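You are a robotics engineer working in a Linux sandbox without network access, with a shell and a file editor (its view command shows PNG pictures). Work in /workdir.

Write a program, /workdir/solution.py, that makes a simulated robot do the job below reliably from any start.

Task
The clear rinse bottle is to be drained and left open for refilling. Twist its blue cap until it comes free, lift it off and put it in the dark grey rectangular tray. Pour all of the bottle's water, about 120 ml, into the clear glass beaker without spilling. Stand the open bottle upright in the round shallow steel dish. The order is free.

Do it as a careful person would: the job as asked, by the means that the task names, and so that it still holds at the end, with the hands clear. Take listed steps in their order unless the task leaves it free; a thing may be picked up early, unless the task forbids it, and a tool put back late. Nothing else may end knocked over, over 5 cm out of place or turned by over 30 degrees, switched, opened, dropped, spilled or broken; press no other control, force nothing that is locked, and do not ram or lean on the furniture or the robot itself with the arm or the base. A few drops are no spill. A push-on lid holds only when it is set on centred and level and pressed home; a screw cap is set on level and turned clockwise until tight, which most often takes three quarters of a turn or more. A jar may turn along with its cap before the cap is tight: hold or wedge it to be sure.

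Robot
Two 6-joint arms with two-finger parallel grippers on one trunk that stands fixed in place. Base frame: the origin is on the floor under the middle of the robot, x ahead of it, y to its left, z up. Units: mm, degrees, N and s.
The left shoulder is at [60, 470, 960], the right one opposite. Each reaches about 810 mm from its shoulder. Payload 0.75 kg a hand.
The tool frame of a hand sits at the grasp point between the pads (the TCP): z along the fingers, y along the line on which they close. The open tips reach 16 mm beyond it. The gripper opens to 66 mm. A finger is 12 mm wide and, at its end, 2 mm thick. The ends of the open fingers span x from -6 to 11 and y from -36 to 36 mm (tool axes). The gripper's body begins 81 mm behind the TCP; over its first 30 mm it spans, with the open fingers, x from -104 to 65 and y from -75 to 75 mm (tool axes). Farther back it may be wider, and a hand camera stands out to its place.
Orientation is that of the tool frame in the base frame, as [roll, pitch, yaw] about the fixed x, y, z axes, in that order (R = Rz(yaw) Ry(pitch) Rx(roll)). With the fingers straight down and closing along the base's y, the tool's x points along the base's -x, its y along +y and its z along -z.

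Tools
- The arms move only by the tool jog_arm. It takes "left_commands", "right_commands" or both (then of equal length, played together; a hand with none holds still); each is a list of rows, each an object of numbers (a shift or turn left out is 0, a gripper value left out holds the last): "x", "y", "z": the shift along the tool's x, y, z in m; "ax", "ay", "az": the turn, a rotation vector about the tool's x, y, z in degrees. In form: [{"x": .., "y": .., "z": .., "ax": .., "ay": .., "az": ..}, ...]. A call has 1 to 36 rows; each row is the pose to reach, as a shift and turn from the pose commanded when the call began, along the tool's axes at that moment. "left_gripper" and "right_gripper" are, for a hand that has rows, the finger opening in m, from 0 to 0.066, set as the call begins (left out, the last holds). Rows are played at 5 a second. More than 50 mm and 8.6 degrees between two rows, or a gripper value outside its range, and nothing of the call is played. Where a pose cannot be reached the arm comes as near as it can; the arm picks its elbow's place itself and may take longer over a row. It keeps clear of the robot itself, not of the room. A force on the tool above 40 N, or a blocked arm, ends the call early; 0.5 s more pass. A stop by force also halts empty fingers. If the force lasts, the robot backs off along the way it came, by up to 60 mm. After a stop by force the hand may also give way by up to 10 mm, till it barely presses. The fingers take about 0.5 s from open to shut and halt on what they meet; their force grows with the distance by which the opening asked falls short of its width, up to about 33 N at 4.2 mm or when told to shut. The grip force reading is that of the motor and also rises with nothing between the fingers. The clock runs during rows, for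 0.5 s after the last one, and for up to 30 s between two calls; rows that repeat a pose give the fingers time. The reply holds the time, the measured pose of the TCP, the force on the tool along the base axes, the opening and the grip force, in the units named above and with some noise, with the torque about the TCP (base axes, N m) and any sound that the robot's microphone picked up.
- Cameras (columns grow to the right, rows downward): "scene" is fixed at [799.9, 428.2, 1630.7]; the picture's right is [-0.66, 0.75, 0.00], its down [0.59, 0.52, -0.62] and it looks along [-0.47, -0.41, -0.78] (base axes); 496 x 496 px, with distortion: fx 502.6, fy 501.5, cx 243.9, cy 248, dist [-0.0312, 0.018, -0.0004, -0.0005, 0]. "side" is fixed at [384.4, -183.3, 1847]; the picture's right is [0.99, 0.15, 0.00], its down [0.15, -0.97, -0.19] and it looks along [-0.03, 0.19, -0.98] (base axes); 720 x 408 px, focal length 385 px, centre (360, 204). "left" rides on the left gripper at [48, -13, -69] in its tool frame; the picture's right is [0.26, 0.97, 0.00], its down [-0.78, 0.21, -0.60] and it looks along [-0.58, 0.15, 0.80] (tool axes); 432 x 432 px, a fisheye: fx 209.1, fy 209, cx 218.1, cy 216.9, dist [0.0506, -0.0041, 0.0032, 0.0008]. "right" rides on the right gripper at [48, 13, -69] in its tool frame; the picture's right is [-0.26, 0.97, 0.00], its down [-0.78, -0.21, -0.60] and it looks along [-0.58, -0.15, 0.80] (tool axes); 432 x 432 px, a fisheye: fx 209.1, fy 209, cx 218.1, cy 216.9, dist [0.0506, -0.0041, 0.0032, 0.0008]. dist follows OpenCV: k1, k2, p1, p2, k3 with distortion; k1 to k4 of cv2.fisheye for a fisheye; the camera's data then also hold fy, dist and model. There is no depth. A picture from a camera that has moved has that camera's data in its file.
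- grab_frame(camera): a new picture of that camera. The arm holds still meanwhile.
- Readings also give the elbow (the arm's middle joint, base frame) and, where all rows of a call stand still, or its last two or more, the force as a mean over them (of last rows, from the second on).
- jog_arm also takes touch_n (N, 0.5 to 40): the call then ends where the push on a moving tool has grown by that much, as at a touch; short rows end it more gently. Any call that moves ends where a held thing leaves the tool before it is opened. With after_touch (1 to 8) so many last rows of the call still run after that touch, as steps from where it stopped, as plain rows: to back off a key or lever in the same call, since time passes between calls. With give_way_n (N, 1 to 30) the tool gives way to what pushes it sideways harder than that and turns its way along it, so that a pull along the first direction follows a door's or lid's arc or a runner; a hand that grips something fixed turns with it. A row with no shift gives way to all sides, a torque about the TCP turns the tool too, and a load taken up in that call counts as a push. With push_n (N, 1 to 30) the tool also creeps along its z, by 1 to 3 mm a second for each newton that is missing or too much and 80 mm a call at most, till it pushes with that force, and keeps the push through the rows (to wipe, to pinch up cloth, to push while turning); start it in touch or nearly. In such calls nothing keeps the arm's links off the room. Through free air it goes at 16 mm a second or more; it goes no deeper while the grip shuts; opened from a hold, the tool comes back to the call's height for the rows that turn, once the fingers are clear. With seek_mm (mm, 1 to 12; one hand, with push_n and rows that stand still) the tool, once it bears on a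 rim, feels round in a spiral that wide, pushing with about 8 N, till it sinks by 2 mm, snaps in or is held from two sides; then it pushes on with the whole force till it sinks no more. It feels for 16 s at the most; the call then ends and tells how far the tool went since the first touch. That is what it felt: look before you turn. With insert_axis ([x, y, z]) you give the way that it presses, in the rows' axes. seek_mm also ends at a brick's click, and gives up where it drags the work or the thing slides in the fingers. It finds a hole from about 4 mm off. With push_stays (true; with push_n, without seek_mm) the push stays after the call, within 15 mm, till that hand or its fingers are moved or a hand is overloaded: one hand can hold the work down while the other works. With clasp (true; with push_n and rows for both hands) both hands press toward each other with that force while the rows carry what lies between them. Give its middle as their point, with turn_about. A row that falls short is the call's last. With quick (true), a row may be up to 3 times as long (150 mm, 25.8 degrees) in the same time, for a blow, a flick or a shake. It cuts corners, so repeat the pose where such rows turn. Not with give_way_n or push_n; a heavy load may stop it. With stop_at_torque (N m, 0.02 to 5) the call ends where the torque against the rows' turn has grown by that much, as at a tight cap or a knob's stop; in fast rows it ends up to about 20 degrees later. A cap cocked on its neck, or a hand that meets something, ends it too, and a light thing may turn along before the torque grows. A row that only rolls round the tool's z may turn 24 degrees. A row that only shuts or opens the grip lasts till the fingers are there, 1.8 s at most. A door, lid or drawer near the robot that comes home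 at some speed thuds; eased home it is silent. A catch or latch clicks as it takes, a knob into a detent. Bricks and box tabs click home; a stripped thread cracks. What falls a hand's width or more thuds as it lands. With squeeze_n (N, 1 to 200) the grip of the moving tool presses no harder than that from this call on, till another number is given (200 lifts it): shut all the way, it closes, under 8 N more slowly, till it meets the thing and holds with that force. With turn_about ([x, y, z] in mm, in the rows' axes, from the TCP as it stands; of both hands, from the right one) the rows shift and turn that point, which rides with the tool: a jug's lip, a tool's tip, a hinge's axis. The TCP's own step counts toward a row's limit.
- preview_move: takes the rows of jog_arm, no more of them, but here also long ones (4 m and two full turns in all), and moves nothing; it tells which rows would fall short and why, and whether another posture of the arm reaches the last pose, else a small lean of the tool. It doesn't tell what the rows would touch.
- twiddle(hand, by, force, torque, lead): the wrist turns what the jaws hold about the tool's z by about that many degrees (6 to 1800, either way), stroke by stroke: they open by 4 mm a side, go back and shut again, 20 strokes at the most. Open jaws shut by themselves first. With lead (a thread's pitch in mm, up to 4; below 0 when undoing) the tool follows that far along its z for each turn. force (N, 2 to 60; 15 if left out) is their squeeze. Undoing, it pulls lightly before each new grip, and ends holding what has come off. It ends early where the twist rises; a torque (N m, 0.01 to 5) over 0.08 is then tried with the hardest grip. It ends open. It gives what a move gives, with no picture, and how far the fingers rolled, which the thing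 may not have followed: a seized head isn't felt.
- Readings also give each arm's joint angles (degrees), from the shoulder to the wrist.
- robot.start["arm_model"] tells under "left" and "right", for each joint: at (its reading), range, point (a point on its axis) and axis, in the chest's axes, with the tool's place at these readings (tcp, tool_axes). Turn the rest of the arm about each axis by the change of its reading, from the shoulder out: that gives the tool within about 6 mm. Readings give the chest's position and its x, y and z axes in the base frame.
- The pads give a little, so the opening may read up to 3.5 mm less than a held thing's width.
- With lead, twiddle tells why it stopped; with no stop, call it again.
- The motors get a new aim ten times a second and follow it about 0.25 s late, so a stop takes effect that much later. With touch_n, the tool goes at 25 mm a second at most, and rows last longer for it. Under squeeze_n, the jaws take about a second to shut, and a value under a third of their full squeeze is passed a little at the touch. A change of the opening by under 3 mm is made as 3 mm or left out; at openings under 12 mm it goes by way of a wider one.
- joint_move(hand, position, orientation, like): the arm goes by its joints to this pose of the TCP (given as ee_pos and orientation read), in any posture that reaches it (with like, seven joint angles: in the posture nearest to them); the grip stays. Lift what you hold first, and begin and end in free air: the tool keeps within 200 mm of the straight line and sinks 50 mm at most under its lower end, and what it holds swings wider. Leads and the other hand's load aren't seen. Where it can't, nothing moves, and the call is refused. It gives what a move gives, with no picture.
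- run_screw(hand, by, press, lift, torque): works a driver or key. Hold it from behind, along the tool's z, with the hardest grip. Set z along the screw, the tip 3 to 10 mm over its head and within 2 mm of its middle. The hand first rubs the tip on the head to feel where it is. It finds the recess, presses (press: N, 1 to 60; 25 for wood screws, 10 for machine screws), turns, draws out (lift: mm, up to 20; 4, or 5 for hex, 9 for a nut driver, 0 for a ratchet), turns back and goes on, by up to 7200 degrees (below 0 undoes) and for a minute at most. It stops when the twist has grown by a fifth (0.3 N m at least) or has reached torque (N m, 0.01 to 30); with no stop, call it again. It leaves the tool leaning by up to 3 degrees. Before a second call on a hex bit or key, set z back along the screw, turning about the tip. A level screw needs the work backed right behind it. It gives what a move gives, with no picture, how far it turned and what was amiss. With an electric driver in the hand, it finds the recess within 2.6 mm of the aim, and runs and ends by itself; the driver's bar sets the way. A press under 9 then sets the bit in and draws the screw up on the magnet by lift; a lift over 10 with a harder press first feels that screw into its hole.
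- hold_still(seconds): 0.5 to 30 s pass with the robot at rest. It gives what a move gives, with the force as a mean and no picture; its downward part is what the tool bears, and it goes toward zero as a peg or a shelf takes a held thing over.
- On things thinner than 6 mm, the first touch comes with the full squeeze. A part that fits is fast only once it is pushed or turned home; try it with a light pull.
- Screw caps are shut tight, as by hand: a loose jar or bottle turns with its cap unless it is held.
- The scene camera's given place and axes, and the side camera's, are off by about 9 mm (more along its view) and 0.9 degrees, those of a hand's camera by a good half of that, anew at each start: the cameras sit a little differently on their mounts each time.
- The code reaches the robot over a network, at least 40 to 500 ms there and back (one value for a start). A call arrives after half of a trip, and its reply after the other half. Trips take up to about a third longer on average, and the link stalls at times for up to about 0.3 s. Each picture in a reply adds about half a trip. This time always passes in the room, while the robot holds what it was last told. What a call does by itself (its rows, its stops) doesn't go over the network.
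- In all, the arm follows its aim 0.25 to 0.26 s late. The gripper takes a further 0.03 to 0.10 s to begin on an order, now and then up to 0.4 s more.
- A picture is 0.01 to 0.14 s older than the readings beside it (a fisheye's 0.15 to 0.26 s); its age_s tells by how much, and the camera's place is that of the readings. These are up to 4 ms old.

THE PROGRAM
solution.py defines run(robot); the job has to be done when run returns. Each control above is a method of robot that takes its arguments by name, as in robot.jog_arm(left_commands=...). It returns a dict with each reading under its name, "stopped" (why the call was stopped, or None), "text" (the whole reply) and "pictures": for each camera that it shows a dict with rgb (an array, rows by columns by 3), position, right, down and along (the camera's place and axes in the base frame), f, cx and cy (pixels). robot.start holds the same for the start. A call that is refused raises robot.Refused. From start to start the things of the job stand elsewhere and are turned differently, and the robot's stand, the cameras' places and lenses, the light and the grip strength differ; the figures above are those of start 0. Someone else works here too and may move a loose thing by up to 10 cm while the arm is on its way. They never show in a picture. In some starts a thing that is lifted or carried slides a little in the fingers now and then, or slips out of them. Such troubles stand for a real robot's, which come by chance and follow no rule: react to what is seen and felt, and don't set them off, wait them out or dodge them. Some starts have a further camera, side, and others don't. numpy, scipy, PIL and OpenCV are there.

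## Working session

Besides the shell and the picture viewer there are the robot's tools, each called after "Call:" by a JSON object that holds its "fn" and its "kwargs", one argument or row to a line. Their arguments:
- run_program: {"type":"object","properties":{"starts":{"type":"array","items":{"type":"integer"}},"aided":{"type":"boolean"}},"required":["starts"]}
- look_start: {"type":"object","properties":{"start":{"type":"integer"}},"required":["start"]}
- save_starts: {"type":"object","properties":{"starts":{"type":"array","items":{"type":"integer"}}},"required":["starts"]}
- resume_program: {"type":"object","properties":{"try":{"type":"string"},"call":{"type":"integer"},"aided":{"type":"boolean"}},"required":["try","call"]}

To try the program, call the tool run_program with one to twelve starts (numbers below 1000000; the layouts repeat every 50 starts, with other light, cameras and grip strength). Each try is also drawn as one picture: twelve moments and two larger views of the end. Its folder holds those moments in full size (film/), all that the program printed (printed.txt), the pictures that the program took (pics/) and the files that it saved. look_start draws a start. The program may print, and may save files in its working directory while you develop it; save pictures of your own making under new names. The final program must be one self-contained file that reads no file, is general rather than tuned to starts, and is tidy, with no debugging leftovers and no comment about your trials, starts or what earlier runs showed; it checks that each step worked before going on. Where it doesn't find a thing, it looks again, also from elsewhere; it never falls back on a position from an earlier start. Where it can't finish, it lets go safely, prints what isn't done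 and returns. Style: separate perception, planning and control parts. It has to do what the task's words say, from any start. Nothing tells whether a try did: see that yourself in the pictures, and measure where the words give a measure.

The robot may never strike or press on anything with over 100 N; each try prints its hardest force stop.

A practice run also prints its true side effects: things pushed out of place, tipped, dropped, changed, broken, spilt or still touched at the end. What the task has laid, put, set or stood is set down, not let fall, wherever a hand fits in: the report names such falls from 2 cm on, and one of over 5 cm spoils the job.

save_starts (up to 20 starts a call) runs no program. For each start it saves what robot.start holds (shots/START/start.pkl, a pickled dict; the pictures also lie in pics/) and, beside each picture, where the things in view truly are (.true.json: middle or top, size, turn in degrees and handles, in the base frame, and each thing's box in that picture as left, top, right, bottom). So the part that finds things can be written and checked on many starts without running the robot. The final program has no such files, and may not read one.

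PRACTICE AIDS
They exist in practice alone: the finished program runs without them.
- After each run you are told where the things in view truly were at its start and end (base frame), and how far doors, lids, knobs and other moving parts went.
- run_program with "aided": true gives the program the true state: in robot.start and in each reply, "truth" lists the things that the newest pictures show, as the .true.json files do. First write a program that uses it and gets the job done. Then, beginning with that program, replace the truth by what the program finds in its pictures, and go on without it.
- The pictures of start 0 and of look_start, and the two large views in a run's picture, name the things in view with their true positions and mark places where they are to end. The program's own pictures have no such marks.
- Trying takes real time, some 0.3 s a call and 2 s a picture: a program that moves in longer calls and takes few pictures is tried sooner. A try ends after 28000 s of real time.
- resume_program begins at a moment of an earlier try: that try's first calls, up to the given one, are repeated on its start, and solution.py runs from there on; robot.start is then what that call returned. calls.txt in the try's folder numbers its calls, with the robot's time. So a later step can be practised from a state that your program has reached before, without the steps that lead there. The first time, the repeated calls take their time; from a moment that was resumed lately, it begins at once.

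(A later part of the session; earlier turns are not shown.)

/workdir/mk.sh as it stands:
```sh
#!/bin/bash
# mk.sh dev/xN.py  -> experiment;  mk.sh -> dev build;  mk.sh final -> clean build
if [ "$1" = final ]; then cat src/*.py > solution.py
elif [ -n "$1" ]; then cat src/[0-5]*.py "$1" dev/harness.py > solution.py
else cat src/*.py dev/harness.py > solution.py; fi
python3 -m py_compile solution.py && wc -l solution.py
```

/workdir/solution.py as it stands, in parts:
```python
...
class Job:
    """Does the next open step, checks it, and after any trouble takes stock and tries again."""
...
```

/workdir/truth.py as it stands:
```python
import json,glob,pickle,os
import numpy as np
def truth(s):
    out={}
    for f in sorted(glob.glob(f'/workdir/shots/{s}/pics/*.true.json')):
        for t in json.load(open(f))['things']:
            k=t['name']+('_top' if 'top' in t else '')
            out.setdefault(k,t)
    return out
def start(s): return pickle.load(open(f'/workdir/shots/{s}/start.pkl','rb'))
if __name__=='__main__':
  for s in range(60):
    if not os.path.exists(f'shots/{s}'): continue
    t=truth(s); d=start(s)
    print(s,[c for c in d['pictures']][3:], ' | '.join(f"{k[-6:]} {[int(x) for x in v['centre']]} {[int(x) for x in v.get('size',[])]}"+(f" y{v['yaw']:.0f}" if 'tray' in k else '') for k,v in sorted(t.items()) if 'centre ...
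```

```bash
cd /workdir && cat src/60_job.py
```

```text
# --------------------------------------------------------------------------- control: the job

class Job:
    """Does the next open step, checks it, and after any trouble takes stock and tries again."""
    FULL_KG, EMPTY_KG = 0.2, 0.08
    LIGHT_SQUEEZE = 15  # newtons
    FIRM_STROKES = 6  # the cap is not tried with a pull before so many strokes
    TRIES = 7

    def __init__(self, robot):
        self.link = Link(robot)
        self.left, self.right = Arm(self.link, "left"), Arm(self.link, "right")
        self.scout = Scout(self.left, self.right)
        self.map = self.scout.map
        self.surveyed = self.poured = self.stood = False
        self.cap = "on the bottle"  # then "in the hand", "loose" or "in the tray"
        self.hold = None            # how the left hand holds the bottle, if it does
        self.way_back = []          # postures that take the tipped bottle away from the beaker
        self.beaker_home = None     # where the beaker belongs, while it stands elsewhere
        self.dish_in_doubt = False
        self.strokes = self.regrasps = 0

    @property
    def bottle(self):
        """The look of the standing bottle's top."""
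        return CAP if self.cap == "on the bottle" else MOUTH

    def next_step(self):
        if not self.surveyed:
            return self.survey
        if self.cap == "in the hand":
            return self.stow_cap
        if not self.stood:
            if self.dish_in_doubt:
                return self.find_dish
            if self.hold is None:
                return self.take_bottle
            if self.badly_held():
                return self.regrasp
            if self.cap == "on the bottle":
                return self.unscrew
            return self.stand_bottle if self.poured else self.pour
        if self.beaker_home is not None:
            return self.return_beaker
        return self.fetch_cap if self.cap == "loose" else None

    def run(self):
        tries = {}
        while step := self.next_step():
            tries[step] = tries.get(step, 0) + 1
            if tries[step] > self.TRIES:
                return self.give_up()
            try:
                step()
            except Trouble as trouble:
                print(f"{step.__name__}: {trouble}")
                self.attempt(self.recover)
        print("Done: the cap is in the tray, the water in the beaker and the open bottle in the dish.")

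    def attempt(self, action):
        for _ in range(3):
            try:
                return action()
            except Trouble as trouble:
                print(f"{action.__name__}: {trouble}")

    def recover(self):
        """Take stock of what the hands hold, and bring both out into free air."""
        left, right = self.left, self.right
        self.link.call("hold_still", seconds=1)
        if self.cap == "in the hand" and right.width < 20:
            over_bottle = self.hold and not self.poured and gap(right.pose[0], left.pose[0]) < 90
            self.cap, right.held_cap = "on the bottle" if over_bottle else "loose", None
        if self.hold:
            self.hold.feel(left.width)
            if left.width < 25 or self.hold.by_neck and self.hold.lowest(left.pose) < TABLE_Z + 15:
                self.hold, self.way_back = None, []
        self.tip_back()
        if self.cap != "in the hand":
            right.grip(30 if right.width < 20 else Arm.OPEN)
            right.load = 0.0
        right.rise(max(1040, right.pose[0][2] + 60) if right.pose[0][2] < 1080 else 0)
        right.park()
        if self.cap != "in the hand":
            right.grip(Arm.OPEN)
        if self.hold:
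            self.carry_aside()
        else:
            left.grip(Arm.OPEN)
            left.load = 0.0
            left.rise(1040)
            left.park()

    def give_up(self):
        """Set down what the hands hold, and tell what is not done."""
        if self.cap == "in the hand":
            self.attempt(self.put_cap_aside)
        if self.hold:
            self.attempt(self.put_bottle_aside)
        steps = {"put the cap in the tray": self.cap == "in the tray", "pour the water into the beaker": self.poured,
                 "stand the open bottle in the dish": self.stood, "put the beaker back": self.beaker_home is None}
        print("Not done:", "; ".join(step for step, done in steps.items() if not done))

    def survey(self):
        self.scout.survey()
        self.surveyed = True

    def obstacles(self, *shapes):
        return [(self.map[shape], shape.radius + 3) for shape in shapes if shape in self.map]

    # ---- the bottle

    def take_bottle(self):
        """Come down round the bottle with level fingers, looking at it all the way, and lift it."""
        left, top = self.left, self.bottle
        if self.scout.find_any(left, (CAP, LYING_BOTTLE) if top is CAP else (top,), 220, (BEAKER,), veer=20) is not top:
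            return self.shift_bottle(LYING_BOTTLE)
        place, obstacles = self.map[top], self.obstacles(BEAKER, DISH)
        heading = best_heading(left, place, obstacles)
        if top is CAP and room_for_grasp(left, place, heading, obstacles) < 2:
            return self.shift_bottle(CAP)
        left.swing(*side_pose(place, heading, 90, top.z + 135))
        for back, up in ((90, 80), (45, 50), (-10, 40)):
            left.settle(*side_pose(self.map[top], heading, back, top.z + up))
            view = left.look()
            there = self.map.observe(view, top) or top is not CAP or self.map.confirms(view, top)
            if not there or gap(self.map[top], place) > 25:
                raise Trouble("the bottle is not where it was")
        foot = at_height(self.map[top], TABLE_Z)
        p, R = grasp_pose(foot, heading)
        left.settle(at_height(p, top.z + 5), R, step=12)
        if top is CAP and not cap_shows(left.look(), self.map[top]):
            raise Trouble("the bottle is not where it was")
        left.glide(p, R, step=6)
        if not 55 < left.grip(0) < 65.5:
            raise Trouble("the bottle is not between the fingers")
        p, R = left.pose
        self.hold = Hold((p, R), foot - R[:, 1] * ((foot - p) @ R[:, 1]) + UP * BOTTLE_HEIGHT, left.width)
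        left.load = self.EMPTY_KG if self.poured else self.FULL_KG
        self.map.forget(top)
        left.glide(p + UP * (CARRY_Z - foot[2]), step=12)
        self.check_hold()

    def shift_bottle(self, shape):
        """Carry the closed bottle by its cap, just clear of the bench, to where the left hand has room to take it.

        It is held so lightly that it swivels between the pads, so a fallen bottle comes to hang upright.
        """
        first = at_height(self.map[shape], CAP.z)
        target = roomy_spot(self.left, first, self.obstacles(BEAKER, DISH, TRAY))
        arm = self.left if first[1] + target[1] > 0 else self.right
        R = overhead_axes(arm, target, first)
        self.left.park()
        self.pinch_cap(arm, shape, DEEP_CAP_GRIP, squeeze=self.LIGHT_SQUEEZE)
        self.map.forget(shape)
        arm.load = self.FULL_KG
        arm.glide(at_height(arm.pose[0], CAP.z + 20), step=8, learn=False)
        arm.glide(target + UP * 20 - R @ DEEP_CAP_GRIP, R, step=8, spin=4)
        arm.lower(target - R @ DEEP_CAP_GRIP, R)
        arm.grip(Arm.OPEN)
        arm.load = 0.0
        self.map.expect(CAP, target)
        arm.rise(1000)
        arm.park()

    def check_hold(self):
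        self.hold.feel(self.left.width)
        if self.hold.by_neck:
            raise Trouble("the bottle has slipped")

    def refit_hold(self, sighting, below_mouth):
        """Take in the right camera's sighting of a point on the held bottle's axis."""
        left = self.left
        expected, axis = self.hold.placed(left.pose, below_mouth)
        miss = sighting.place - expected
        place = self.map.tie(sighting, left.eye, left.reading, expected, self.hold.blur())
        self.hold.refit(left.pose, place + below_mouth * axis)
        log("  refit", sighting.shape.name, "q%.2f" % sighting.quality, "miss", miss @ left.pose[1], "left over", (sighting.place - self.hold.placed(left.pose, below_mouth)[0]) @ left.pose[1], "mouth", self.hold.mouth, "slid %.1f room %.1f" % (self.hold.slid, self.hold.room_round_cap()))

    def carry_aside(self):
        """Hold the bottle upright, out of the other hand's way."""
        left = self.left
        left.rise(left.pose[0][2] + CARRY_Z - self.hold.lowest(left.pose))
        left.draw_in()
        for place in (at_height(left.pose[0], WAIT_PLACE[2]), WAIT_PLACE):
            left.follow([left.posture(*self.hold.carried(left, place))])

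    def set_bottle_down(self, foot, heading):
        left = self.left
        left.glide(*self.hold.upright(at_height(foot, CARRY_Z), heading))
        left.lower(*self.hold.upright(foot, heading), start=40)
        left.grip(Arm.OPEN)
        self.hold, left.load = None, 0.0
        self.map.expect(self.bottle, at_height(foot, self.bottle.z))
        left.glide(left.pose[0] + UP * 80, step=8)
        left.rise(1040)

    def put_bottle_aside(self):
        """Stand the bottle on a free part of the bench."""
        obstacles = self.obstacles(BEAKER, DISH, TRAY, LOOSE_CAP)
        spot = free_spot(obstacles, 150)
        self.set_bottle_down(spot, best_heading(self.left, spot, obstacles))

    def badly_held(self):
        """Whether the bottle hangs by its neck, or has slid so far that the hands would meet at the cap."""
        return self.hold.by_neck or self.cap == "on the bottle" and self.hold.room_round_cap() < -2 - 3 * self.regrasps

    def regrasp(self):
        self.put_bottle_aside()
        self.regrasps += 1

    def find_dish(self):
        """Look for the dish anew, with the hand camera clear, and see whether the bottle stands in it."""
        if self.hold:
            self.put_bottle_aside()
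        dish = self.scout.find(self.left, DISH, 270)
        seen = self.scout.gaze(self.left, at_height(dish, DISH.z + 40), 270, (MOUTH_IN_DISH,), veer=20)
        self.stood = bool(seen) and gap(self.map[MOUTH_IN_DISH], dish) < 35
        self.dish_in_doubt = False

    def stand_bottle(self):
        left = self.left
        dish = self.map[DISH]
        heading = best_heading(left, dish, self.obstacles(BEAKER))
        left.glide(*self.hold.upright(at_height(dish, CARRY_Z), heading))
        self.check_hold()
        self.dish_in_doubt = True
        self.set_bottle_down(at_height(dish + 4 * level(heading), TABLE_Z + DISH_FLOOR), heading)
        seen = self.scout.gaze(left, at_height(dish, DISH.z + 40), 270, (MOUTH_IN_DISH, DISH))
        if MOUTH_IN_DISH not in seen or gap(self.map[MOUTH_IN_DISH], self.map[DISH]) > 35:
            raise Trouble("the bottle is not seen standing in the dish")
        self.stood = True

    # ---- the cap

    def unscrew(self):
        """Hold the bottle out to the right hand, which twists the cap stroke by stroke till it lifts freely."""
        left, right = self.left, self.right
        left.settle(*self.hold.carried(left, TWIST_PLACE), step=20, within=4)
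        self.check_hold()

        def below_mouth():
            return CAP_BELOW_MOUTH - min(5.0, 0.8 * self.strokes)

        def over_cap(height):
            return twisting_pose(left, *self.hold.placed(left.pose, below_mouth()), height)

        p, R = over_cap(80)
        right.swing(p - 30 * level(right.heading_to(p)), R)
        for _ in range(2):
            view, (place, axis) = right.look(), self.hold.placed(left.pose, below_mouth())
            seen = find_held_cap(view, place, axis)
            if seen.quality < 0.7:
                if self.strokes > self.FIRM_STROKES and not cap_shows(view, place):
                    self.cap = "loose"
                raise Trouble("the cap is not seen on the held bottle")
            self.refit_hold(seen, below_mouth())
            right.settle(*over_cap(45))
        if self.badly_held():
            raise Trouble("the bottle has slid too deep into the hand")
        right.grip(58)
        right.settle(*over_cap(9), step=8)
        for _ in range(16):
            p, R = over_cap(9)
            right.glide(p, R @ turn(UP, 35), spin=7.5)
            if not 42 < right.grip(0) < 52:
                raise Trouble("the cap is not well between the fingers")
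            right.follow([right.joints - HAND_ROLL * 70 * right.model.sign[6]], 25, 7.5, learn=False)
            self.strokes += 1
            if self.strokes > self.FIRM_STROKES and self.cap_lifts():
                self.cap, right.held_cap = "in the hand", np.array([2.0, 0.0, 11.0])
                right.glide(right.pose[0] + UP * 35, step=10)
                return right.glide(right.pose[0] - 80 * level(right.heading_to(right.pose[0]) + 20))
            right.grip(58)
        raise Trouble("the cap does not come free")

    def cap_lifts(self):
        """Pull the cap up a little: it is free if it follows and the bottle does not."""
        left, right = self.left, self.right
        before = right.pose[0], left.pose[0]
        right.glide(before[0] + UP * 12, step=3, learn=False)
        parted = (right.pose[0] - before[0] - left.pose[0] + before[1])[2]
        log("cap_lifts", right.pose[0] - before[0], left.pose[0] - before[1], right.width)
        if parted > 5.5 and right.width > 35:
            return True
        right.glide(before[0], step=3, learn=False)
        return False

    def pinch_cap(self, arm, shape, grip, squeeze=200):
        """Come down on a cap, looking at it all the way, and shut the fingers on it."""
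        R = overhead_axes(arm, self.map[shape], along=self.map.headings[shape] if isinstance(shape, LyingCap) else None)
        for move, up in ((arm.swing, 150), (arm.settle, 90), (arm.settle, 60)):
            move(self.map[shape] - R[:, 2] * up, R)
            if not self.map.follow(arm.look(), shape):
                raise Trouble("the cap is not where it was")
        arm.grip(58)
        arm.glide(self.map[shape] - R @ grip, R, step=6)
        if not 20 < arm.grip(0, squeeze) < 52:
            raise Trouble("the cap is not between the fingers")

    def lower_cap(self, spot, R):
        self.right.lower(spot + UP * CAP.height / 2 - R @ self.right.held_cap, R)

    def release_cap(self):
        """Let go of the cap where it rests, and see that it stays behind."""
        right = self.right
        p, R = right.pose
        rest = p + R @ right.held_cap
        self.cap, right.held_cap = "loose", None
        for twist in (25, -25, 25):
            right.grip(Arm.OPEN)
            right.glide(p + UP * 16, step=5, learn=False)
            cap = track_cap(right.look(), rest)
            log("cap let go", cap.place - rest, cap.quality)
            if cap.place[2] - rest[2] < 8:
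                break
            right.glide(p - UP * 3, R, step=5, learn=False)
            right.glide(p - UP * 3, R @ turn(UP, twist), learn=False)
        self.map.expect(LOOSE_CAP, rest)
        right.rise(960)

    def stow_cap(self):
        right = self.right
        if TRAY not in self.map:
            self.scout.find(right, TRAY, 300)
        if self.hold and gap(self.left.pose[0], self.map[TRAY]) < 190:
            self.carry_aside()
        for z in (980, 885, 885):
            tray = self.map[TRAY]
            R = overhead_axes(right, at_height(tray, 890))
            right.glide(at_height(tray, z), R)
            if not self.map.observe(right.look(), TRAY):
                self.map.forget(TRAY)
                raise Trouble("the tray is not where it was")
            if z < 900 and gap(tray, self.map[TRAY]) < 15:
                break
        if right.width < 20:
            raise Trouble("the cap has slipped out of the hand")
        self.lower_cap(at_height(self.map[TRAY], TABLE_Z + TRAY_FLOOR), R)
        if not self.map.confirms(right.look(), TRAY):
            raise Trouble("the tray is not where it was")
        self.release_cap()
        seen = self.scout.gaze(right, self.map[TRAY], 260, (TRAY, LOOSE_CAP))
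        if LOOSE_CAP not in seen or not lies_in_tray(self.map[LOOSE_CAP], self.map[TRAY], self.map.axes(TRAY)):
            raise Trouble("the cap is not seen in the tray")
        self.cap = "in the tray"
        right.park()

    def fetch_cap(self):
        """Pick up a cap that has been dropped. One that fell into the tray is lifted and set down properly, too."""
        right = self.right
        self.left.park()
        self.pinch_cap(right, self.scout.find_any(right, (LOOSE_CAP, LYING_CAP), 220), CAP_GRIP)
        self.cap, right.held_cap = "in the hand", CAP_GRIP
        self.map.forget(LOOSE_CAP, LYING_CAP)
        right.rise(960)

    def put_cap_aside(self):
        """Lay the cap on a free part of the bench."""
        spot = free_spot(self.obstacles(BEAKER, DISH, TRAY, MOUTH), -220)
        R = tool_axes(self.right.heading_to(spot), 80)
        self.right.glide(at_height(spot, 980), R)
        self.lower_cap(spot, R)
        self.release_cap()

    # ---- the water

    def move_beaker(self, target):
        """Pinch the beaker's wall and carry it to a place, just clear of the bench."""
        right = self.right
        beaker = self.map[BEAKER]
        R = overhead_axes(right, beaker, target)
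        pinch = R[:, 1] * BEAKER.radius * np.sign(R[1, 1]) * -1 - UP * 5
        right.glide(beaker + pinch + UP * 85, R)
        self.map.observe(right.look(), BEAKER)
        if gap(self.map[BEAKER], beaker) > 15:
            raise Trouble("the beaker is not where it was")
        beaker = self.map[BEAKER]
        right.settle(beaker + pinch + UP * 35, R)
        if not self.map.confirms(right.look(), BEAKER):
            raise Trouble("the beaker is not where it was")
        right.grip(32)
        right.glide(beaker + pinch, R, step=6)
        if not 0.8 < right.grip(0) < 12:
            raise Trouble("the beaker's wall is not between the fingers")
        self.beaker_home = beaker if self.beaker_home is None else self.beaker_home
        right.load = self.FULL_KG
        right.glide(beaker + pinch + UP * 14, R, step=4)
        right.glide(target + pinch + UP * 14, R, step=8)
        right.lower(target + pinch, R)
        right.grip(32)
        right.load = 0.0
        right.rise(BEAKER.z + 85)
        right.grip(Arm.OPEN)
        right.draw_in()
        self.map.expect(BEAKER, target)
        if gap(self.scout.find(right, BEAKER, 220), target) > 20:
            raise Trouble("the beaker did not come along")

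    def return_beaker(self):
        if gap(self.map[BEAKER], self.beaker_home) > BEAKER_LEEWAY:
            self.left.park()
            self.scout.find(self.right, BEAKER, 220)
            self.move_beaker(self.beaker_home)
        self.beaker_home = None
        self.right.park()

    def aim_pour(self):
        """Plan the pour from one picture of the beaker's rim and the bottle's mouth."""
        self.check_hold()
        before, view = self.map[BEAKER], self.right.look()
        rim = self.map.observe(view, BEAKER).get(BEAKER)
        if rim is None:
            self.map.forget(BEAKER)
        if rim is None or gap(before, self.map[BEAKER]) > 15:
            raise Trouble("the beaker is not where it was")
        mouth = find_mouth(view, *self.hold.placed(self.left.pose))
        if mouth.quality > 0.7:
            self.refit_hold(mouth, 0.0)
        log("  rim", rim.place - self.map[BEAKER], "mouth q%.2f" % mouth.quality)
        ray = unit(rim.place - view.origin)
        return pouring_postures(self.left, self.hold, rim.place + 0.5 * ray * ((self.map[BEAKER] - rim.place) @ ray))

    def pour(self):
        """Tip the bottle slowly about its lip, low over the beaker, till no more water comes."""
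        left, right = self.left, self.right
        if BEAKER not in self.map:
            self.scout.find(right, BEAKER, 220)
        beaker = self.map[BEAKER]
        if gap(beaker, left.model.shoulder) > POUR_REACH + 6 * (self.beaker_home is not None):
            self.carry_aside()
            if gap(self.scout.find(right, BEAKER, 220), beaker) < 15:
                self.move_beaker(pouring_place(left, self.map[BEAKER]))
            return right.park()
        high, _ = pouring_postures(left, self.hold, beaker)
        self.way_back = [high]
        left.follow([high], 20, 4)
        if not self.scout.turn_to(right, beaker, 270, steepest=55):
            raise Trouble("the right camera cannot be brought to watch the beaker")
        for first, last in ((0, 3), (2, 4)):
            _, postures = self.aim_pour()
            self.way_back = [high] + postures[:last]
            left.follow(postures[first:last], 10, 3)
        _, postures = self.aim_pour()
        self.way_back = [high] + postures
        left.follow(postures[3:5], 6, 2)
        left.follow(postures[5:9], 6, 1.0)
        right.look()
        left.follow(postures[9:], 6, 1.2)
        for _ in range(4):
            self.link.call("hold_still", seconds=3)
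            mouth, axis = self.hold.placed(left.pose)
            if not stream_shows(right.look(), mouth - LIP_RADIUS * unit(UP - axis * axis[2]), unit(np.cross(UP, axis))):
                break
        self.check_hold()
        if angle_between(axis, UP) < ROLLS[-1] - 10:
            raise Trouble("the bottle was not tipped far enough")
        self.poured, left.load = True, self.EMPTY_KG
        self.tip_back()
        right.park()
        self.carry_aside()

    def tip_back(self):
        """Roll the bottle back from over the beaker and lift it clear."""
        left = self.left
        if len(self.way_back) > 1:
            high, *postures = self.way_back
            reached = int(np.argmin([np.abs(q - left.joints).sum() for q in postures]))
            left.follow(postures[reached::-1][:max(1, reached - 3)], 20, 5)
            left.follow([left.joints + SHOULDER * (high[1] - left.joints[1]) - ELBOW * 0.8], 15, learn=False)
            left.follow([np.r_[left.joints[:4], high[4:]]], 20, 5)
        self.way_back = []


def run(robot):
    Job(robot).run()
```

```bash
cd /workdir && cp -r src old/src_ctx8 && export OMP_NUM_THREADS=1 && ./mk.sh && (time python3 mock.py $(seq 0 49)) 2>&1 | tail -30
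```

```text
1834 solution.py

real	2m14.087s
user	2m13.083s
sys	0m0.832s
```

```bash
cd /workdir && cat dev/harness.py && cat lg.sh sm.sh && ls dev
```

```text
# ---- DEV HARNESS
import pickle, builtins, traceback
np.set_printoptions(precision=1, suppress=True, linewidth=220)
LOG = open("log.txt", "w")
def log(*a): builtins.print(*a, file=LOG, flush=True)
def print(*a): log("PRINT", COUNT[0], *a); builtins.print(" ".join(map(str, a))[:90])
TRUTH, SHOTS, MOVES, CALLS, COUNT, JOB, LAST = {}, [], [], [], [0], [], {}
TN = {'lying bottle': 'cap', 'lying cap': 'cap', 'held cap': 'cap', 'capped bottle': 'cap', 'bottle in the dish': 'lab bottle', 'loose cap': 'cap', 'open bottle': 'lab bottle', 'beaker': 'lab beaker', 'dish': 'steel parts dish', 'tray': 'cap tray'}
def _note(r):
    for t in r.get("truth", []) or []:
        if "centre" in t and (t["name"] in TN.values()): TRUTH[t["name"]] = t
def _watch():
    if not JOB: return
    job = JOB[0]
    for n, t in TRUTH.items():
        c, where = np.array(t["centre"], float), "table"
        for arm, name, lo, hi in ((job.left, "lab bottle", 30, 64.5), (job.right, "cap", 35, 52), (job.left, "cap", 30, 64.5)):
            p, R = arm.pose
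            if n == name and lo < arm.width < hi and np.linalg.norm(c - p) < 75 and where == "table": c, where = (c - p) @ R, arm.name
        if n == "cap" and where == "left": LAST.pop(n, None); continue
        if n in LAST and LAST[n][0] == where and np.linalg.norm(c - LAST[n][1]) < (2.5 if where == "table" else 4.5): continue
        if n in LAST and (LAST[n][0] == where or n != "cap"): log("  TRUTH", COUNT[0], n, LAST[n][0], LAST[n][1], "->", where, c, "tilt", t["tilt"], "w", job.left.width, job.right.width)
        LAST[n] = (where, c)
_call = Link.call
def _logged(self, name, **kw):
    try: r = _call(self, name, **kw)
    except Exception as e:
        log("REFUSED", name, e); raise
    COUNT[0] += 1; _note(r); s = ""
    for h in ("left", "right"):
        if (kw.get("hand") == h or h + "_commands" in kw) and h + "_ee_pos" in r:
            s += f" {h[0]} n{len(kw.get(h + '_commands', []))} p{r[h+'_ee_pos']} q{r[h+'_joint angles']} F{r[h+'_contact_force']} w{r[h+'_width']} g{r[h+'_finger_force']}".replace(", ", " ")
    extra = [l for l in r["text"].split("\n") if not l.startswith(("left_", "right_", "chest", "time_s", "left joints", "right joints", "taken", "stops so far"))]
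    read = {k: v for k, v in self.readings.items() if k.startswith(("left_", "right_"))}
    if name == "grab_frame":
        SHOTS.append(dict(cam=kw["camera"], pic=r["pictures"][kw["camera"]], n=COUNT[0], read=read, truth=dict(TRUTH), step=STEP[0])); extra = []
    CALLS.append(dict(n=COUNT[0], name=name, read=read, truth=dict(TRUTH), step=STEP[0]))
    log("#", COUNT[0], name, kw.get("camera", ""), r.get("time_s", ""), s, ("NOTE " + str(extra)) if extra else "")
    _watch()
    return r
Link.call = _logged
_send = Arm.send
def _sent(self, aims, **kw):
    before, aim0 = self.reading, self.aim
    r = _send(self, aims, **kw); MOVES.append(dict(load=self.load, arm=self.name, before=before, aim0=aim0, aims=np.array(aims), after=self.reading, stop=r, w=self.width)); return r
Arm.send = _sent
_follow = Arm.trace
def _followed(self, postures, *a, **kw):
    r = _follow(self, postures, *a, **kw); p, R = self.model.forward(postures[-1]); log("     miss", self.pose[0] - p, to_rotvec(self.pose[1] @ R.T), "at", self.pose[0]); return r
Arm.trace = _followed
_fold = Arm.fold
def _folded(self, goal, stair, *a): log("  FOLD", COUNT[0], self.name, round(self.bend), stair, goal - self.joints); return _fold(self, goal, stair, *a)
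Arm.fold = _folded
_look = Arm.look
def _looked(self):
    v = _look(self); SHOTS[-1].update(origin=v.origin, axes=v.axes, errors=self.eye.errors.copy(), mount=self.eye.mount); return v
Arm.look = _looked
_add = Map.add
def _added(self, s):
    sur = self.surprise(s); n = len(self.places); _add(self, s); t = TRUTH.get(TN[s.shape.name])
    log("  seen", COUNT[0], s.shape.name, s.place, f"q{s.quality:.2f} shown{s.shown:.2f} sur {sur[0]:.1f} {sur[1]:.1f}", "NEW" if len(self.places) > n else "", "->", self[s.shape], "err", "" if t is None else self[s.shape][:2] - t["centre"][:2])
Map.add = _added
STEP = [""]
if "Job" in globals():
    def _wrap(name):
        f = getattr(Job, name)
        def g(self, *a, **kw):
            JOB[:] = [self]; STEP[0] = name; log("STEP", name, COUNT[0], self.link.readings["time_s"]); return f(self, *a, **kw)
        g.__name__ = name; setattr(Job, name, g)
    for _n in ("survey", "take_bottle", "unscrew", "stow_cap", "pour", "stand_bottle", "recover", "move_beaker", "return_beaker", "fetch_cap", "give_up", "find_dish", "regrasp", "shift_bottle"):
        if hasattr(Job, _n): _wrap(_n)
_run = run
def run(robot):
    _note(robot.start)
    try: _run(robot)
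    except Exception: log('CRASH', traceback.format_exc().replace('\n', ' | ')[-500:]); builtins.print(traceback.format_exc()[-160:])
    finally:
        if all(n in TRUTH for n in TN.values()):
            c = {n: np.array(TRUTH[n]["centre"], float) for n in TRUTH}
            log("END", COUNT[0], "cap-tray", c["cap"] - c["cap tray"], "bottle-dish", c["lab bottle"] - c["steel parts dish"], "tilt", TRUTH["lab bottle"]["tilt"])
        pickle.dump(dict(start={k: v for k, v in robot.start.items() if k != "pictures"}, shots=SHOTS, moves=MOVES, calls=CALLS), open("shots.pkl", "wb"))
def _lip():
    job = JOB[0]; h = job.hold
    if h is None or "lab bottle" not in TRUTH: return
    m, a = h.placed(job.left.pose); tm = np.array(TRUTH["lab bottle"]["centre"]) + 68 * a
    if angle_between(a, UP) < 45: return
    lip = tm - 18 * unit(UP - a * a[2]) - at_height(TRUTH["lab beaker"]["centre"], 875); d = unit(at_height(a, 0))
    log("  LIP", COUNT[0], "tilt", round(angle_between(a, UP)), TRUTH["lab bottle"]["tilt"], "fwd/side/up", np.array([lip @ d, lip @ np.cross(UP, d), lip[2]]), "mouth err", m - tm)
_look2 = Arm.look
def _looked2(self):
    v = _look2(self)
    if STEP[0] == "pour": _lip()
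    return v
Arm.look = _looked2
#!/bin/bash
# lg.sh RUN [width]
grep -v "^# \|  miss " runs/$1*/log.txt | sed 's/  */ /g' | cut -c1-${2:-200}; grep NOTE runs/$1*/log.txt | grep -v "NOTE \['stops so far[^,]*'\]" | sed 's/ p\[.*NOTE/ /' | cut -c1-250 | head -${3:-12}
#!/bin/bash
# sm.sh RUNPREFIX : short summary of each try
for d in runs/$1_start*; do echo "== ${d#runs/}"; grep "${2:-PRINT\|CRASH\|END\|LIP.* tilt \(6[5-9]\|9[0-9]\|13\)\|TRUTH.*table.*table\|confirm}" $d/log.txt | grep -v "Done:\|w [0-9.]* [23]\.[0-9]$" | sed 's/  */ /g' | cut -c1-${3:-130} | head -${4:-16}; done
base.py
cam.py
e1.py
e2.py
e3.py
e4.py
edge.py
harness.py
kin.py
vis0.py
x1.py
x2.py
x20.py
x3.py
```

```bash
cd /workdir && export OMP_NUM_THREADS=1 && (python3 mock.py -m dish $(seq 0 3 49) 2>&1 | cut -c1-160 | tail -25 > /tmp/m1.txt &  python3 mock.py -m beaker $(seq 1 3 49) 2>&1 | cut -c1-160 | tail -25 > /tmp/m2.txt; wait); cat /tmp/m1.txt; echo; cat /tmp/m2.txt; cat dev/x20.py
cat > dev/x21.py <<'EOF'

_bad = Job.badly_held
FORCED = []
def _forced(self):
    stage = (self.cap == "on the bottle", self.poured)
    if stage not in FORCED:
        FORCED.append(stage); return True
    return _bad(self)
Job.badly_held = _forced
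EOF
cat src/*.py dev/x21.py dev/harness.py > solution.py; python3 -m py_compile solution.py
```

```text
0 ok 95 35 {} ['stand_bottle: the bottle is not seen standing in the dish'] 1 [396. 262. 822.]
3 ok 108 36 {} ['stand_bottle: the bottle is not seen standing in the dish'] 1 [400. 327. 822.]
6 ok 106 36 {} ['stand_bottle: the bottle is not seen standing in the dish'] 1 [310. 299. 822.]
9 ok 92 32 {} ['stand_bottle: the bottle is not seen standing in the dish'] 1 [432. 379. 822.]
12 ok 92 32 {} ['stand_bottle: the bottle is not seen standing in the dish'] 1 [427. 472. 822.]
15 ok 94 32 {} ['stand_bottle: the bottle is not seen standing in the dish'] 1 [355. 308. 822.]
18 ok 104 36 {} ['stand_bottle: the bottle is not seen standing in the dish'] 1 [317. 166. 822.]
21 ok 88 32 {} ['stand_bottle: the bottle is not seen standing in the dish'] 1 [444. 259. 822.]
24 ok 94 32 {} ['stand_bottle: the bottle is not seen standing in the dish'] 1 [373. 424. 822.]
27 ok 88 32 {} ['stand_bottle: the bottle is not seen standing in the dish'] 1 [376. 326. 822.]
30 ok 88 32 {} ['stand_bottle: the bottle is not seen standing in the dish'] 1 [385. 373. 822.]
33 ok 88 32 {} ['stand_bottle: the bottle is not seen standing in the dish'] 1 [346. 178. 822.]
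36 ok 92 32 {} ['stand_bottle: the bottle is not seen standing in the dish'] 1 [485. 528. 822.]
39 ok 108 36 {} ['stand_bottle: the bottle is not seen standing in the dish'] 1 [348. 385. 822.]
42 ok 92 32 {} ['stand_bottle: the bottle is not seen standing in the dish'] 1 [413. 205. 822.]
45 ok 92 32 {} ['stand_bottle: the bottle is not seen standing in the dish'] 1 [332. 142. 822.]
48 ok 92 32 {} ['stand_bottle: the bottle is not seen standing in the dish'] 1 [373. 356. 822.]

1 ok 77 26 {} ['pour: the beaker is not where it was'] 1 [440.  20. 875.]
4 ok 97 30 {} ['pour: the beaker is not where it was'] 1 [445. -85. 875.]
7 ok 79 26 {} ['pour: the beaker is not where it was'] 1 [ 345. -123.  875.]
13 ok 75 26 {} ['pour: the beaker is not where it was'] 1 [457. -93. 875.]
16 ok 77 26 {} ['pour: the beaker is not where it was'] 1 [407. -73. 875.]
19 ok 75 26 {} ['pour: the beaker is not where it was'] 1 [420.  38. 875.]
22 ok 84 31 {} ['pour: the beaker is not where it was'] 1 [470.  13. 875.]
25 ok 81 26 {} ['pour: the beaker is not where it was'] 1 [542.  41. 875.]
28 ok 93 30 {} ['pour: the beaker is not where it was'] 1 [ 362. -134.  875.]
31 ok 79 26 {} ['pour: the beaker is not where it was'] 1 [476. -44. 875.]
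34 ok 75 26 {} ['pour: the beaker is not where it was'] 1 [403. -57. 875.]
37 ok 75 26 {} ['pour: the beaker is not where it was'] 1 [ 379. -127.  875.]
40 ok 77 26 {} ['pour: the beaker is not where it was'] 1 [ 332. -114.  875.]
43 ok 77 26 {} ['pour: the beaker is not where it was'] 1 [445. -84. 875.]
46 ok 73 26 {} ['pour: the beaker is not where it was'] 1 [ 394. -122.  875.]
49 ok 79 26 {} ['pour: the beaker is not where it was'] 1 [342. -55. 875.]

def run(robot):
    job = Job(robot); job.survey(); m = job.map
    rng = np.random.default_rng(int(abs(robot.start["left_ee_pos"][0]) * 10))
    for k in range(3):
        cap = job.scout.find(job.left, CAP, 220)
        obstacles = job.obstacles(BEAKER, DISH, TRAY)
        for _ in range(300):
            h = rng.uniform(-180, 180); end = cap + level(h) * 165
            if 300 < end[0] < 500 and all(gap(cap + level(h) * s, rim) - r > 36 for rim, r in obstacles for s in (60, 100, 140, 165)): break
        else: log("PRINT no room"); return
        arm = job.left if cap[1] + end[1] > 0 else job.right
        job.left.park()
        R = overhead_axes(arm, cap, at_height(end, 815), along=h)
        for move, up in ((arm.swing, 120), (arm.settle, 60)):
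            move(m[CAP] - R[:, 2] * up, R); m.follow(arm.look(), CAP)
        cap = m[CAP]; arm.glide(cap - R @ DEEP_CAP_GRIP, R, step=8); arm.grip(0, 10)
        path = []
        for a in np.arange(85, 4, -5.0):
            ahead, up, _ = turn(UP, a) @ [129.5, 35, 0]
            path.append(arm.posture(at_height(cap + level(h) * (35 + ahead), 778 + up) - R @ DEEP_CAP_GRIP, R, arm.joints))
        try: arm.follow(path, 10, learn=False)
        except Trouble as t: log("PRINT laying", t)
        arm.grip(66); arm.rise(1000); arm.park()
        log("PRINT laid", round(h), arm.name, TRUTH["cap"]["centre"], TRUTH["cap"]["tilt"])
        for _ in range(3):
            try:
                shape = job.scout.find_any(job.left, (CAP, LYING_BOTTLE), 220, (BEAKER,), veer=20)
                log("PRINT found", shape.name, round(m.headings[shape]), round(bearing(np.subtract(TRUTH["cap"]["centre"], TRUTH["lab bottle"]["centre"]))))
                if shape is CAP and k != 2: break
                job.shift_bottle(shape)
                log("PRINT stood", TRUTH["lab bottle"]["centre"], TRUTH["lab bottle"]["tilt"], m[CAP])
                if shape is CAP: break
            except Trouble as t:
                log("PRINT trouble", t); job.attempt(job.recover)
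```

Call:
{"fn": "run_program", "kwargs": {
  "starts": [95,21,90],
  "aided": true
}}

```text
start 95: the program ran to its end; ended at 490 s after 214 calls; force stops 0; side effects: none; picture: runs/032_start95/film.png
truly, at the start (base frame, mm): lab bottle middle [418.0, 71.0, 848.0], turned 138.0 degrees; cap middle [418.0, 71.0, 909.0], turned 138.0 degrees; cap tray top [329.0, -316.0, 784.0], turned -111.0 degrees; lab beaker middle [313.0, -95.0, 827.0], turned -34.0 degrees; nut dish top [324.0, 234.0, 794.0], turned -178.0 degrees; steel parts dish middle [324.0, 234.0, 801.0], turned -178.0 degrees; cap tray middle [329.0, -316.0, 792.0], turned -111.0 degrees; index card middle [560.0, -80.0, 781.0], turned -87.0 degrees; felt wiping block middle [540.0, 190.0, 789.0], turned -80.0 degrees; nut driver middle [530.0, -300.0, 795.0], turned -82.0 degrees
truly, at the end (base frame, mm): lab bottle middle [326.0, 227.0, 862.0], turned 115.0 degrees; cap middle [330.0, -316.0, 797.0], turned 129.0 degrees; cap tray top [329.0, -316.0, 784.0], turned -111.0 degrees; lab beaker middle [313.0, -95.0, 827.0], turned -34.0 degrees; nut dish top [324.0, 234.0, 794.0], turned -178.0 degrees; steel parts dish middle [324.0, 234.0, 801.0], turned -178.0 degrees; cap tray middle [329.0, -316.0, 792.0], turned -111.0 degrees; nut driver middle [530.0, -300.0, 795.0], turned -82.0 degrees; felt wiping block middle [540.0, 190.0, 789.0], turned -80.0 degrees; suspension bush middle [550.0, 310.0, 800.0], turned -90.0 degrees; suspension bush middle [550.0, 375.0, 800.0], turned -90.0 degrees; torch middle [660.0, -300.0, 802.0], turned -96.0 degrees; left bench drawer middle [379.0, 300.0, 673.0], slid to 0.0 (shut 0.0, open 340.0); suspension bush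 middle [550.0, 440.0, 800.0], turned -90.0 degrees; scan button middle [560.0, -595.0, 819.0], slid to -0.0 (shut 0.0, open 3.0); barcode scanner middle [560.0, -569.0, 798.0], turned -90.0 degrees
truly, parts that move: scan button slides from 0 (shut) to 3 (open) mm: -0 at the start, -0 to -0 on the way, -0 at the end; right bench drawer slides from 0 (shut) to 340 (open) mm: 0 at the start, 0 to 0 on the way, 0 at the end; press lever turns from 0 (shut) to 110 (open) degrees: -0 at the start, -0 to -0 on the way, -0 at the end; left bench drawer slides from 0 (shut) to 340 (open) mm: 0 at the start, 0 to 0 on the way, 0 at the end; parts scale tare button slides from 0 (shut) to 2 (open) mm: -0 at the start, -0 to -0 on the way, -0 at the end; press ram slides from 0 (shut) to 58 (open) mm: -0 at the start, -0 to -0 on the way, -0 at the end
Done: the cap is in the tray, the water in the beaker and the open bottle in the dish.

start 21: the program ran to its end; ended at 507 s after 210 calls; force stops 0; side effects: none; picture: runs/032_start21/film.png
truly, at the start (base frame, mm): lab bottle middle [431.0, 61.0, 848.0], turned 107.0 degrees; cap middle [431.0, 61.0, 909.0], turned 107.0 degrees; cap tray top [355.0, -370.0, 784.0], turned -104.0 degrees; lab beaker middle [448.0, -75.0, 827.0], turned 135.0 degrees; nut dish top [428.0, 342.0, 794.0], turned 178.0 degrees; steel parts dish middle [428.0, 342.0, 801.0], turned 178.0 degrees; cap tray middle [355.0, -370.0, 792.0], turned -104.0 degrees
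truly, at the end (base frame, mm): lab bottle middle [431.0, 340.0, 862.0], turned 140.0 degrees; cap middle [358.0, -370.0, 797.0], turned 86.0 degrees; cap tray top [355.0, -370.0, 784.0], turned -104.0 degrees; lab beaker middle [448.0, -75.0, 827.0], turned 135.0 degrees; nut dish top [428.0, 342.0, 794.0], turned 178.0 degrees; steel parts dish middle [428.0, 342.0, 801.0], turned 178.0 degrees; suspension bush middle [600.0, 360.0, 800.0], turned -90.0 degrees; cap tray middle [355.0, -370.0, 792.0], turned -104.0 degrees; suspension bush middle [600.0, 425.0, 800.0], turned -90.0 degrees; felt wiping block middle [590.0, 240.0, 789.0], turned -80.0 degrees; suspension bush middle [600.0, 490.0, 800.0], turned -90.0 degrees; nut driver middle [580.0, -250.0, 795.0], turned -82.0 degrees; left bench drawer middle [429.0, 350.0, 673.0], slid to 0.0 (shut 0.0, open 340.0); scan button middle [610.0, -545.0, 819.0], slid to -0.0 (shut 0.0, open 3.0); parts scale tare button middle [744.0, 355.0, 799.0], slid to -0.0 (shut 0.0, open 2.0); barcode scanner middle [610.0, -520.0, 798.0], turned -90.0 degrees
truly, parts that move: scan button slides from 0 (shut) to 3 (open) mm: -0 at the start, -0 to -0 on the way, -0 at the end; right bench drawer slides from 0 (shut) to 340 (open) mm: 0 at the start, 0 to 0 on the way, 0 at the end; left bench drawer slides from 0 (shut) to 340 (open) mm: 0 at the start, 0 to 0 on the way, 0 at the end; parts scale tare button slides from 0 (shut) to 2 (open) mm: -0 at the start, -0 to -0 on the way, -0 at the end
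Done: the cap is in the tray, the water in the beaker and the open bottle in the dish.

start 90: the program ran to its end; ended at 480 s after 271 calls; force stops 0; side effects: water jug tipped; spilled 49 ml or g; something was spilt; picture: runs/032_start90/film.png
truly, at the start (base frame, mm): lab bottle middle [386.0, 160.0, 848.0], turned 37.0 degrees; cap middle [386.0, 160.0, 909.0], turned 37.0 degrees; cap tray top [366.0, -339.0, 784.0], turned -85.0 degrees; lab beaker middle [343.0, -27.0, 827.0], turned -178.0 degrees; nut dish top [389.0, 388.0, 794.0], turned -120.0 degrees; steel parts dish middle [389.0, 388.0, 801.0], turned -120.0 degrees; felt wiping block middle [540.0, 290.0, 789.0], turned -80.0 degrees; nut driver middle [530.0, -200.0, 795.0], turned -82.0 degrees; cap tray middle [366.0, -339.0, 792.0], turned -85.0 degrees; index card middle [560.0, 20.0, 781.0], turned -87.0 degrees; right bench drawer middle [379.0, -200.0, 673.0], slid to 0.0 (shut 0.0, open 340.0); suspension bush middle [550.0, 410.0, 800.0], turned -90.0 degrees
truly, at the end (base frame, mm): lab bottle middle [468.0, 89.0, 815.0], turned 48.0 degrees; cap middle [369.0, -339.0, 797.0], turned 4.0 degrees; cap tray top [366.0, -339.0, 784.0], turned -85.0 degrees; lab beaker middle [343.0, -27.0, 827.0], turned -178.0 degrees; nut dish top [389.0, 388.0, 794.0], turned -120.0 degrees; steel parts dish middle [389.0, 388.0, 801.0], turned -120.0 degrees; cap tray middle [366.0, -339.0, 792.0], turned -85.0 degrees; felt wiping block middle [540.0, 290.0, 789.0], turned -80.0 degrees; suspension bush middle [550.0, 410.0, 800.0], turned -90.0 degrees; nut driver middle [530.0, -200.0, 795.0], turned -82.0 degrees; scan button middle [560.0, -495.0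, 819.0], slid to -0.0 (shut 0.0, open 3.0); suspension bush middle [550.0, 475.0, 800.0], turned -90.0 degrees; barcode scanner middle [560.0, -470.0, 798.0], turned -90.0 degrees; suspension bush middle [550.0, 540.0, 800.0], turned -90.0 degrees; torch middle [660.0, -200.0, 802.0], turned -96.0 degrees; parts scale tare button middle [694.0, 405.0, 799.0], slid to -0.0 (shut 0.0, open 2.0)
truly, parts that move: right bench drawer slides from 0 (shut) to 340 (open) mm: 0 at the start, 0 to 0 on the way, 0 at the end; scan button slides from 0 (shut) to 3 (open) mm: -0 at the start, -0 to -0 on the way, -0 at the end; parts scale tare button slides from 0 (shut) to 2 (open) mm: -0 at the start, -0 to -0 on the way, -0 at the end; left bench drawer slides from 0 (shut) to 340 (open) mm: 0 at the start, 0 to 0 on the way, 0 at the end; press lever turns from 0 (shut) to 110 (open) degrees: -0 at the start, -0 to -0 on the way, -0 at the end; press ram slides from 0 (shut) to 58 (open) mm: -0 at the start, -0 to -0 on the way, -0 at the end
take_bottle: the left arm was stopped in row 11 (left hand): the held thing left the tool
take_bottle: the left arm was stopped in row 12 (left hand): the held thing left the tool
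take_bottle: the open bottle was not found
take_bottle: the open bottle was not found
take_bottle: the open bottle was not found
Not done: pour the water into the beaker; stand the open bottle in the dish
```

```bash
cd /workdir && grep -v "  miss \|  seen" runs/032_start90/log.txt | sed 's/  */ /g' | sed 's/ q\[[^]]*\]//' | cut -c1-190 | awk '/STEP regrasp/{c++} c>=2' | head -90
```

```text
STEP regrasp 147 304.1
# 148 jog_arm 309.5 l n23 p[421.5 136.9 968.8] F[2.1 -2.9 -5.2] w60.3 g27.6 
 TRUTH 148 lab bottle left [ 13.7 -1.8 -25.1] -> left [ 20.7 -1.2 -30.8] tilt 3 w 60.3 65.8
# 149 jog_arm 313.2 l n15 p[421.8 139.4 887.5] F[1.0 -0.8 -7.7] w60.3 g28.2 
# 150 jog_arm 314.8 l n5 p[421.8 140.3 878.9] F[-0.5 2.1 -3.1] w60.3 g27.5 
# 151 jog_arm 316.6 l n5 p[421.8 139.1 872.6] F[1.6 -1.0 -5.9] w60.3 g27.7 
# 152 jog_arm 318.2 l n5 p[421.5 140.2 865.5] F[-1.6 1.9 -7.7] w60.3 g27.6 
# 153 jog_arm 319.9 l n5 p[420.3 138.5 858.6] F[-2.6 -0.1 -4.6] w60.3 g27.8 
# 154 jog_arm 321.5 l n5 p[422.6 138.5 852.7] F[-0.4 0.9 -6.8] w60.3 g27.7 
# 155 jog_arm 323.2 l n5 p[422.6 137.5 852.4] F[-2.7 2.8 -4.1] w60.3 g28.0 
# 156 jog_arm 324.6 l n3 p[422.8 137.4 852.6] F[-1.3 1.8 0.0] w66.0 g0.1 
 TRUTH 156 lab bottle left [ 20.7 -1.2 -30.8] -> table [395. 152. 848.] tilt 0 w 66.0 65.8
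# 157 jog_arm 329.2 l n18 p[422.2 138.2 932.5] F[-3.2 1.8 -1.3] w66.0 g0.0 
# 158 jog_arm 332.9 l n15 p[422.0 137.8 1029.9] F[2.5 -1.2 -1.4] w66.0 g0.1 
STEP take_bottle 158 332.9
# 159 joint_move 335.8 l n0 p[383.0 164.4 1062.8] F[-11.7 12.1 -8.9] w66.0 g0.0 
# 160 grab_frame left 
# 161 joint_move 339.7 l n0 p[338.1 215.4 1039.0] F[10.6 -7.5 0.1] w66.0 g0.0 
# 162 jog_arm 342.2 l n9 p[335.3 217.5 984.8] F[0.7 -4.2 -6.7] w66.0 g0.1 
# 163 jog_arm 343.9 l n5 p[336.9 217.8 986.5] F[2.7 -0.7 -6.2] w66.0 g0.0 
# 164 grab_frame left 
# 165 jog_arm 346.7 l n8 p[369.1 187.3 954.6] F[-0.6 -1.9 -7.7] w66.0 g0.1 
# 166 jog_arm 348.4 l n5 p[369.8 187.4 956.3] F[0.8 0.0 -0.2] w66.0 g0.1 
# 167 grab_frame left 
# 168 jog_arm 351.1 l n8 p[409.4 149.9 946.6] F[0.1 -2.4 -0.3] w66.0 g0.1 
# 169 grab_frame left 
# 170 jog_arm 353.8 l n8 p[418.9 143.3 911.8] F[0.2 1.3 -0.4] w66.0 g0.2 
# 171 jog_arm 358.0 l n18 p[419.4 144.4 848.5] F[1.8 0.9 -3.1] w66.0 g0.1 
# 172 jog_arm 359.5 l n3 p[419.1 144.0 848.6] F[1.3 -1.8 0.3] w62.1 g32.4 
 TRUTH 172 lab bottle table [395. 152. 848.] -> left [ 14.3 -1.6 -22.8] tilt 0 w 62.1 65.8
# 173 jog_arm 363.0 l n18 p[421.2 140.2 951.2] F[-0.5 0.3 3.1] w0.0 g24.4 NOTE ['stopped in row 12 (left hand): the held thing left the tool; the commanded pose is now the measured one']
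 TRUTH 173 lab bottle left [ 14.3 -1.6 -22.8] -> table [468. 89. 815.] tilt 90 w 0.0 65.8
# 174 joint_move 363.9 l n0 p[421.1 139.8 952.1] F[-2.3 1.9 -7.0] w0.0 g24.6 
PRINT 174 take_bottle: the left arm was stopped in row 12 (left hand): the held thing left the tool
STEP recover 174 363.9
# 175 hold_still 365.5 
# 176 jog_arm 366.8 r n3 p[399.5 -329.0 1100.5] F[-1.6 -0.5 0.1] w65.8 g0.0 
# 177 joint_move 367.6 r n0 p[399.5 -329.0 1100.5] F[-1.4 -1.0 -0.2] w65.8 g0.0 
# 178 jog_arm 368.8 r n3 p[399.5 -329.0 1100.5] F[-1.6 -0.9 0.3] w65.8 g0.0 
# 179 jog_arm 370.4 l n3 p[421.9 138.2 956.0] F[0.4 -1.5 -5.5] w66.0 g0.1 
# 180 jog_arm 373.8 l n13 p[422.9 137.4 1031.5] F[1.3 -2.2 -1.5] w66.0 g0.1 
# 181 joint_move 377.1 l n0 p[395.0 303.6 1100.9] F[-13.6 6.3 -9.5] w66.0 g0.0 
STEP take_bottle 181 377.1
# 182 joint_move 378.5 l n0 p[336.0 123.9 1109.1] F[-8.3 12.2 -7.5] w66.0 g0.0 
# 183 grab_frame left 
# 184 joint_move 381.0 l n0 p[518.2 346.8 1063.7] F[1.4 -1.6 7.0] w66.0 g0.0 
# 185 grab_frame left 
# 186 joint_move 382.9 l n0 p[380.7 303.9 1112.0] F[1.3 0.2 -9.2] w66.0 g0.0 
# 187 grab_frame left 
# 188 joint_move 384.8 l n0 p[437.4 158.4 1093.5] F[-10.3 10.5 -5.8] w66.0 g0.0 
# 189 grab_frame left 
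# 190 joint_move 387.2 l n0 p[540.0 363.9 1059.1] F[-13.0 3.2 -6.2] w66.0 g0.0 
# 191 grab_frame left 
# 192 joint_move 389.2 l n0 p[283.6 142.5 1111.8] F[10.2 -14.3 6.6] w66.0 g0.0 
# 193 grab_frame left 
# 194 joint_move 391.9 l n0 p[508.3 354.1 1062.8] F[1.7 -2.0 6.5] w66.0 g0.1 
# 195 grab_frame left 
# 196 joint_move 393.6 l n0 p[478.1 377.2 1119.6] F[-15.0 3.6 -11.8] w66.0 g0.2 
# 197 grab_frame left 
# 198 joint_move 395.5 l n0 p[300.5 401.5 1120.6] F[11.9 -2.0 6.6] w66.0 g0.0 
# 199 grab_frame left 
# 200 joint_move 397.7 l n0 p[335.5 30.0 1093.8] F[-7.4 15.9 -8.0] w66.0 g0.1 
# 201 grab_frame left 
# 202 joint_move 399.2 l n0 p[436.8 42.2 1078.2] F[-1.1 0.3 4.4] w66.0 g0.0 
# 203 grab_frame left 
PRINT 203 take_bottle: the open bottle was not found
STEP recover 203 399.2
# 204 hold_still 401.3 
# 205 jog_arm 402.5 r n3 p[399.6 -328.9 1100.0] F[-1.2 -0.4 -0.6] w65.8 g0.1 
# 206 joint_move 403.4 r n0 p[399.6 -328.9 1100.0] F[-0.5 -0.7 -0.1] w65.8 g0.2 
# 207 jog_arm 404.6 r n3 p[399.6 -328.9 1100.0] F[-0.5 0.2 -0.5] w65.8 g0.1 
# 208 jog_arm 405.9 l n3 p[437.9 42.3 1076.6] F[-2.2 1.7 2.5] w66.0 g0.0 
 FOLD 208 left 56 9.0 [ 0. -4.4 0. 7.1 0. -2.5 0. ]
# 209 jog_arm 407.9 l n7 p[425.0 59.1 1109.6] F[5.1 -6.7 3.2] w66.0 g0.1 
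# 210 jog_arm 410.0 l n7 p[425.1 56.7 1075.2] F[2.0 -3.1 1.1] w66.0 g0.1 
# 211 joint_move 411.7 l n0 p[401.4 301.2 1092.8] F[15.1 -7.8 6.7] w66.0 g0.1 
STEP take_bottle 211 411.7
# 212 joint_move 413.1 l n0 p[335.9 124.0 1109.0] F[-9.0 12.6 -7.7] w66.0 g0.0 
# 213 grab_frame left 
# 214 joint_move 415.6 l n0 p[520.0 365.5 1063.4] F[2.2 -1.0 7.8] w66.0 g0.0 
# 215 grab_frame left 
# 216 joint_move 417.4 l n0 p[380.2 303.7 1112.5] F[2.5 -0.8 -6.6] w66.0 g0.0 
# 217 grab_frame left 
# 218 joint_move 419.4 l n0 p[437.4 158.3 1093.6] F[-8.3 8.6 -3.3] w66.0 g0.2 
# 219 grab_frame left 
# 220 joint_move 421.1 l n0 p[283.0 142.6 1110.9] F[8.3 -9.6 4.9] w66.0 g0.0 
# 221 grab_frame left 
# 222 joint_move 423.7 l n0 p[507.4 372.6 1062.6] F[3.2 -0.9 6.8] w66.0 g0.0 
# 223 grab_frame left 
# 224 joint_move 425.5 l n0 p[477.7 377.1 1120.3] F[-17.7 2.5 -11.1] w66.0 g0.1 
```

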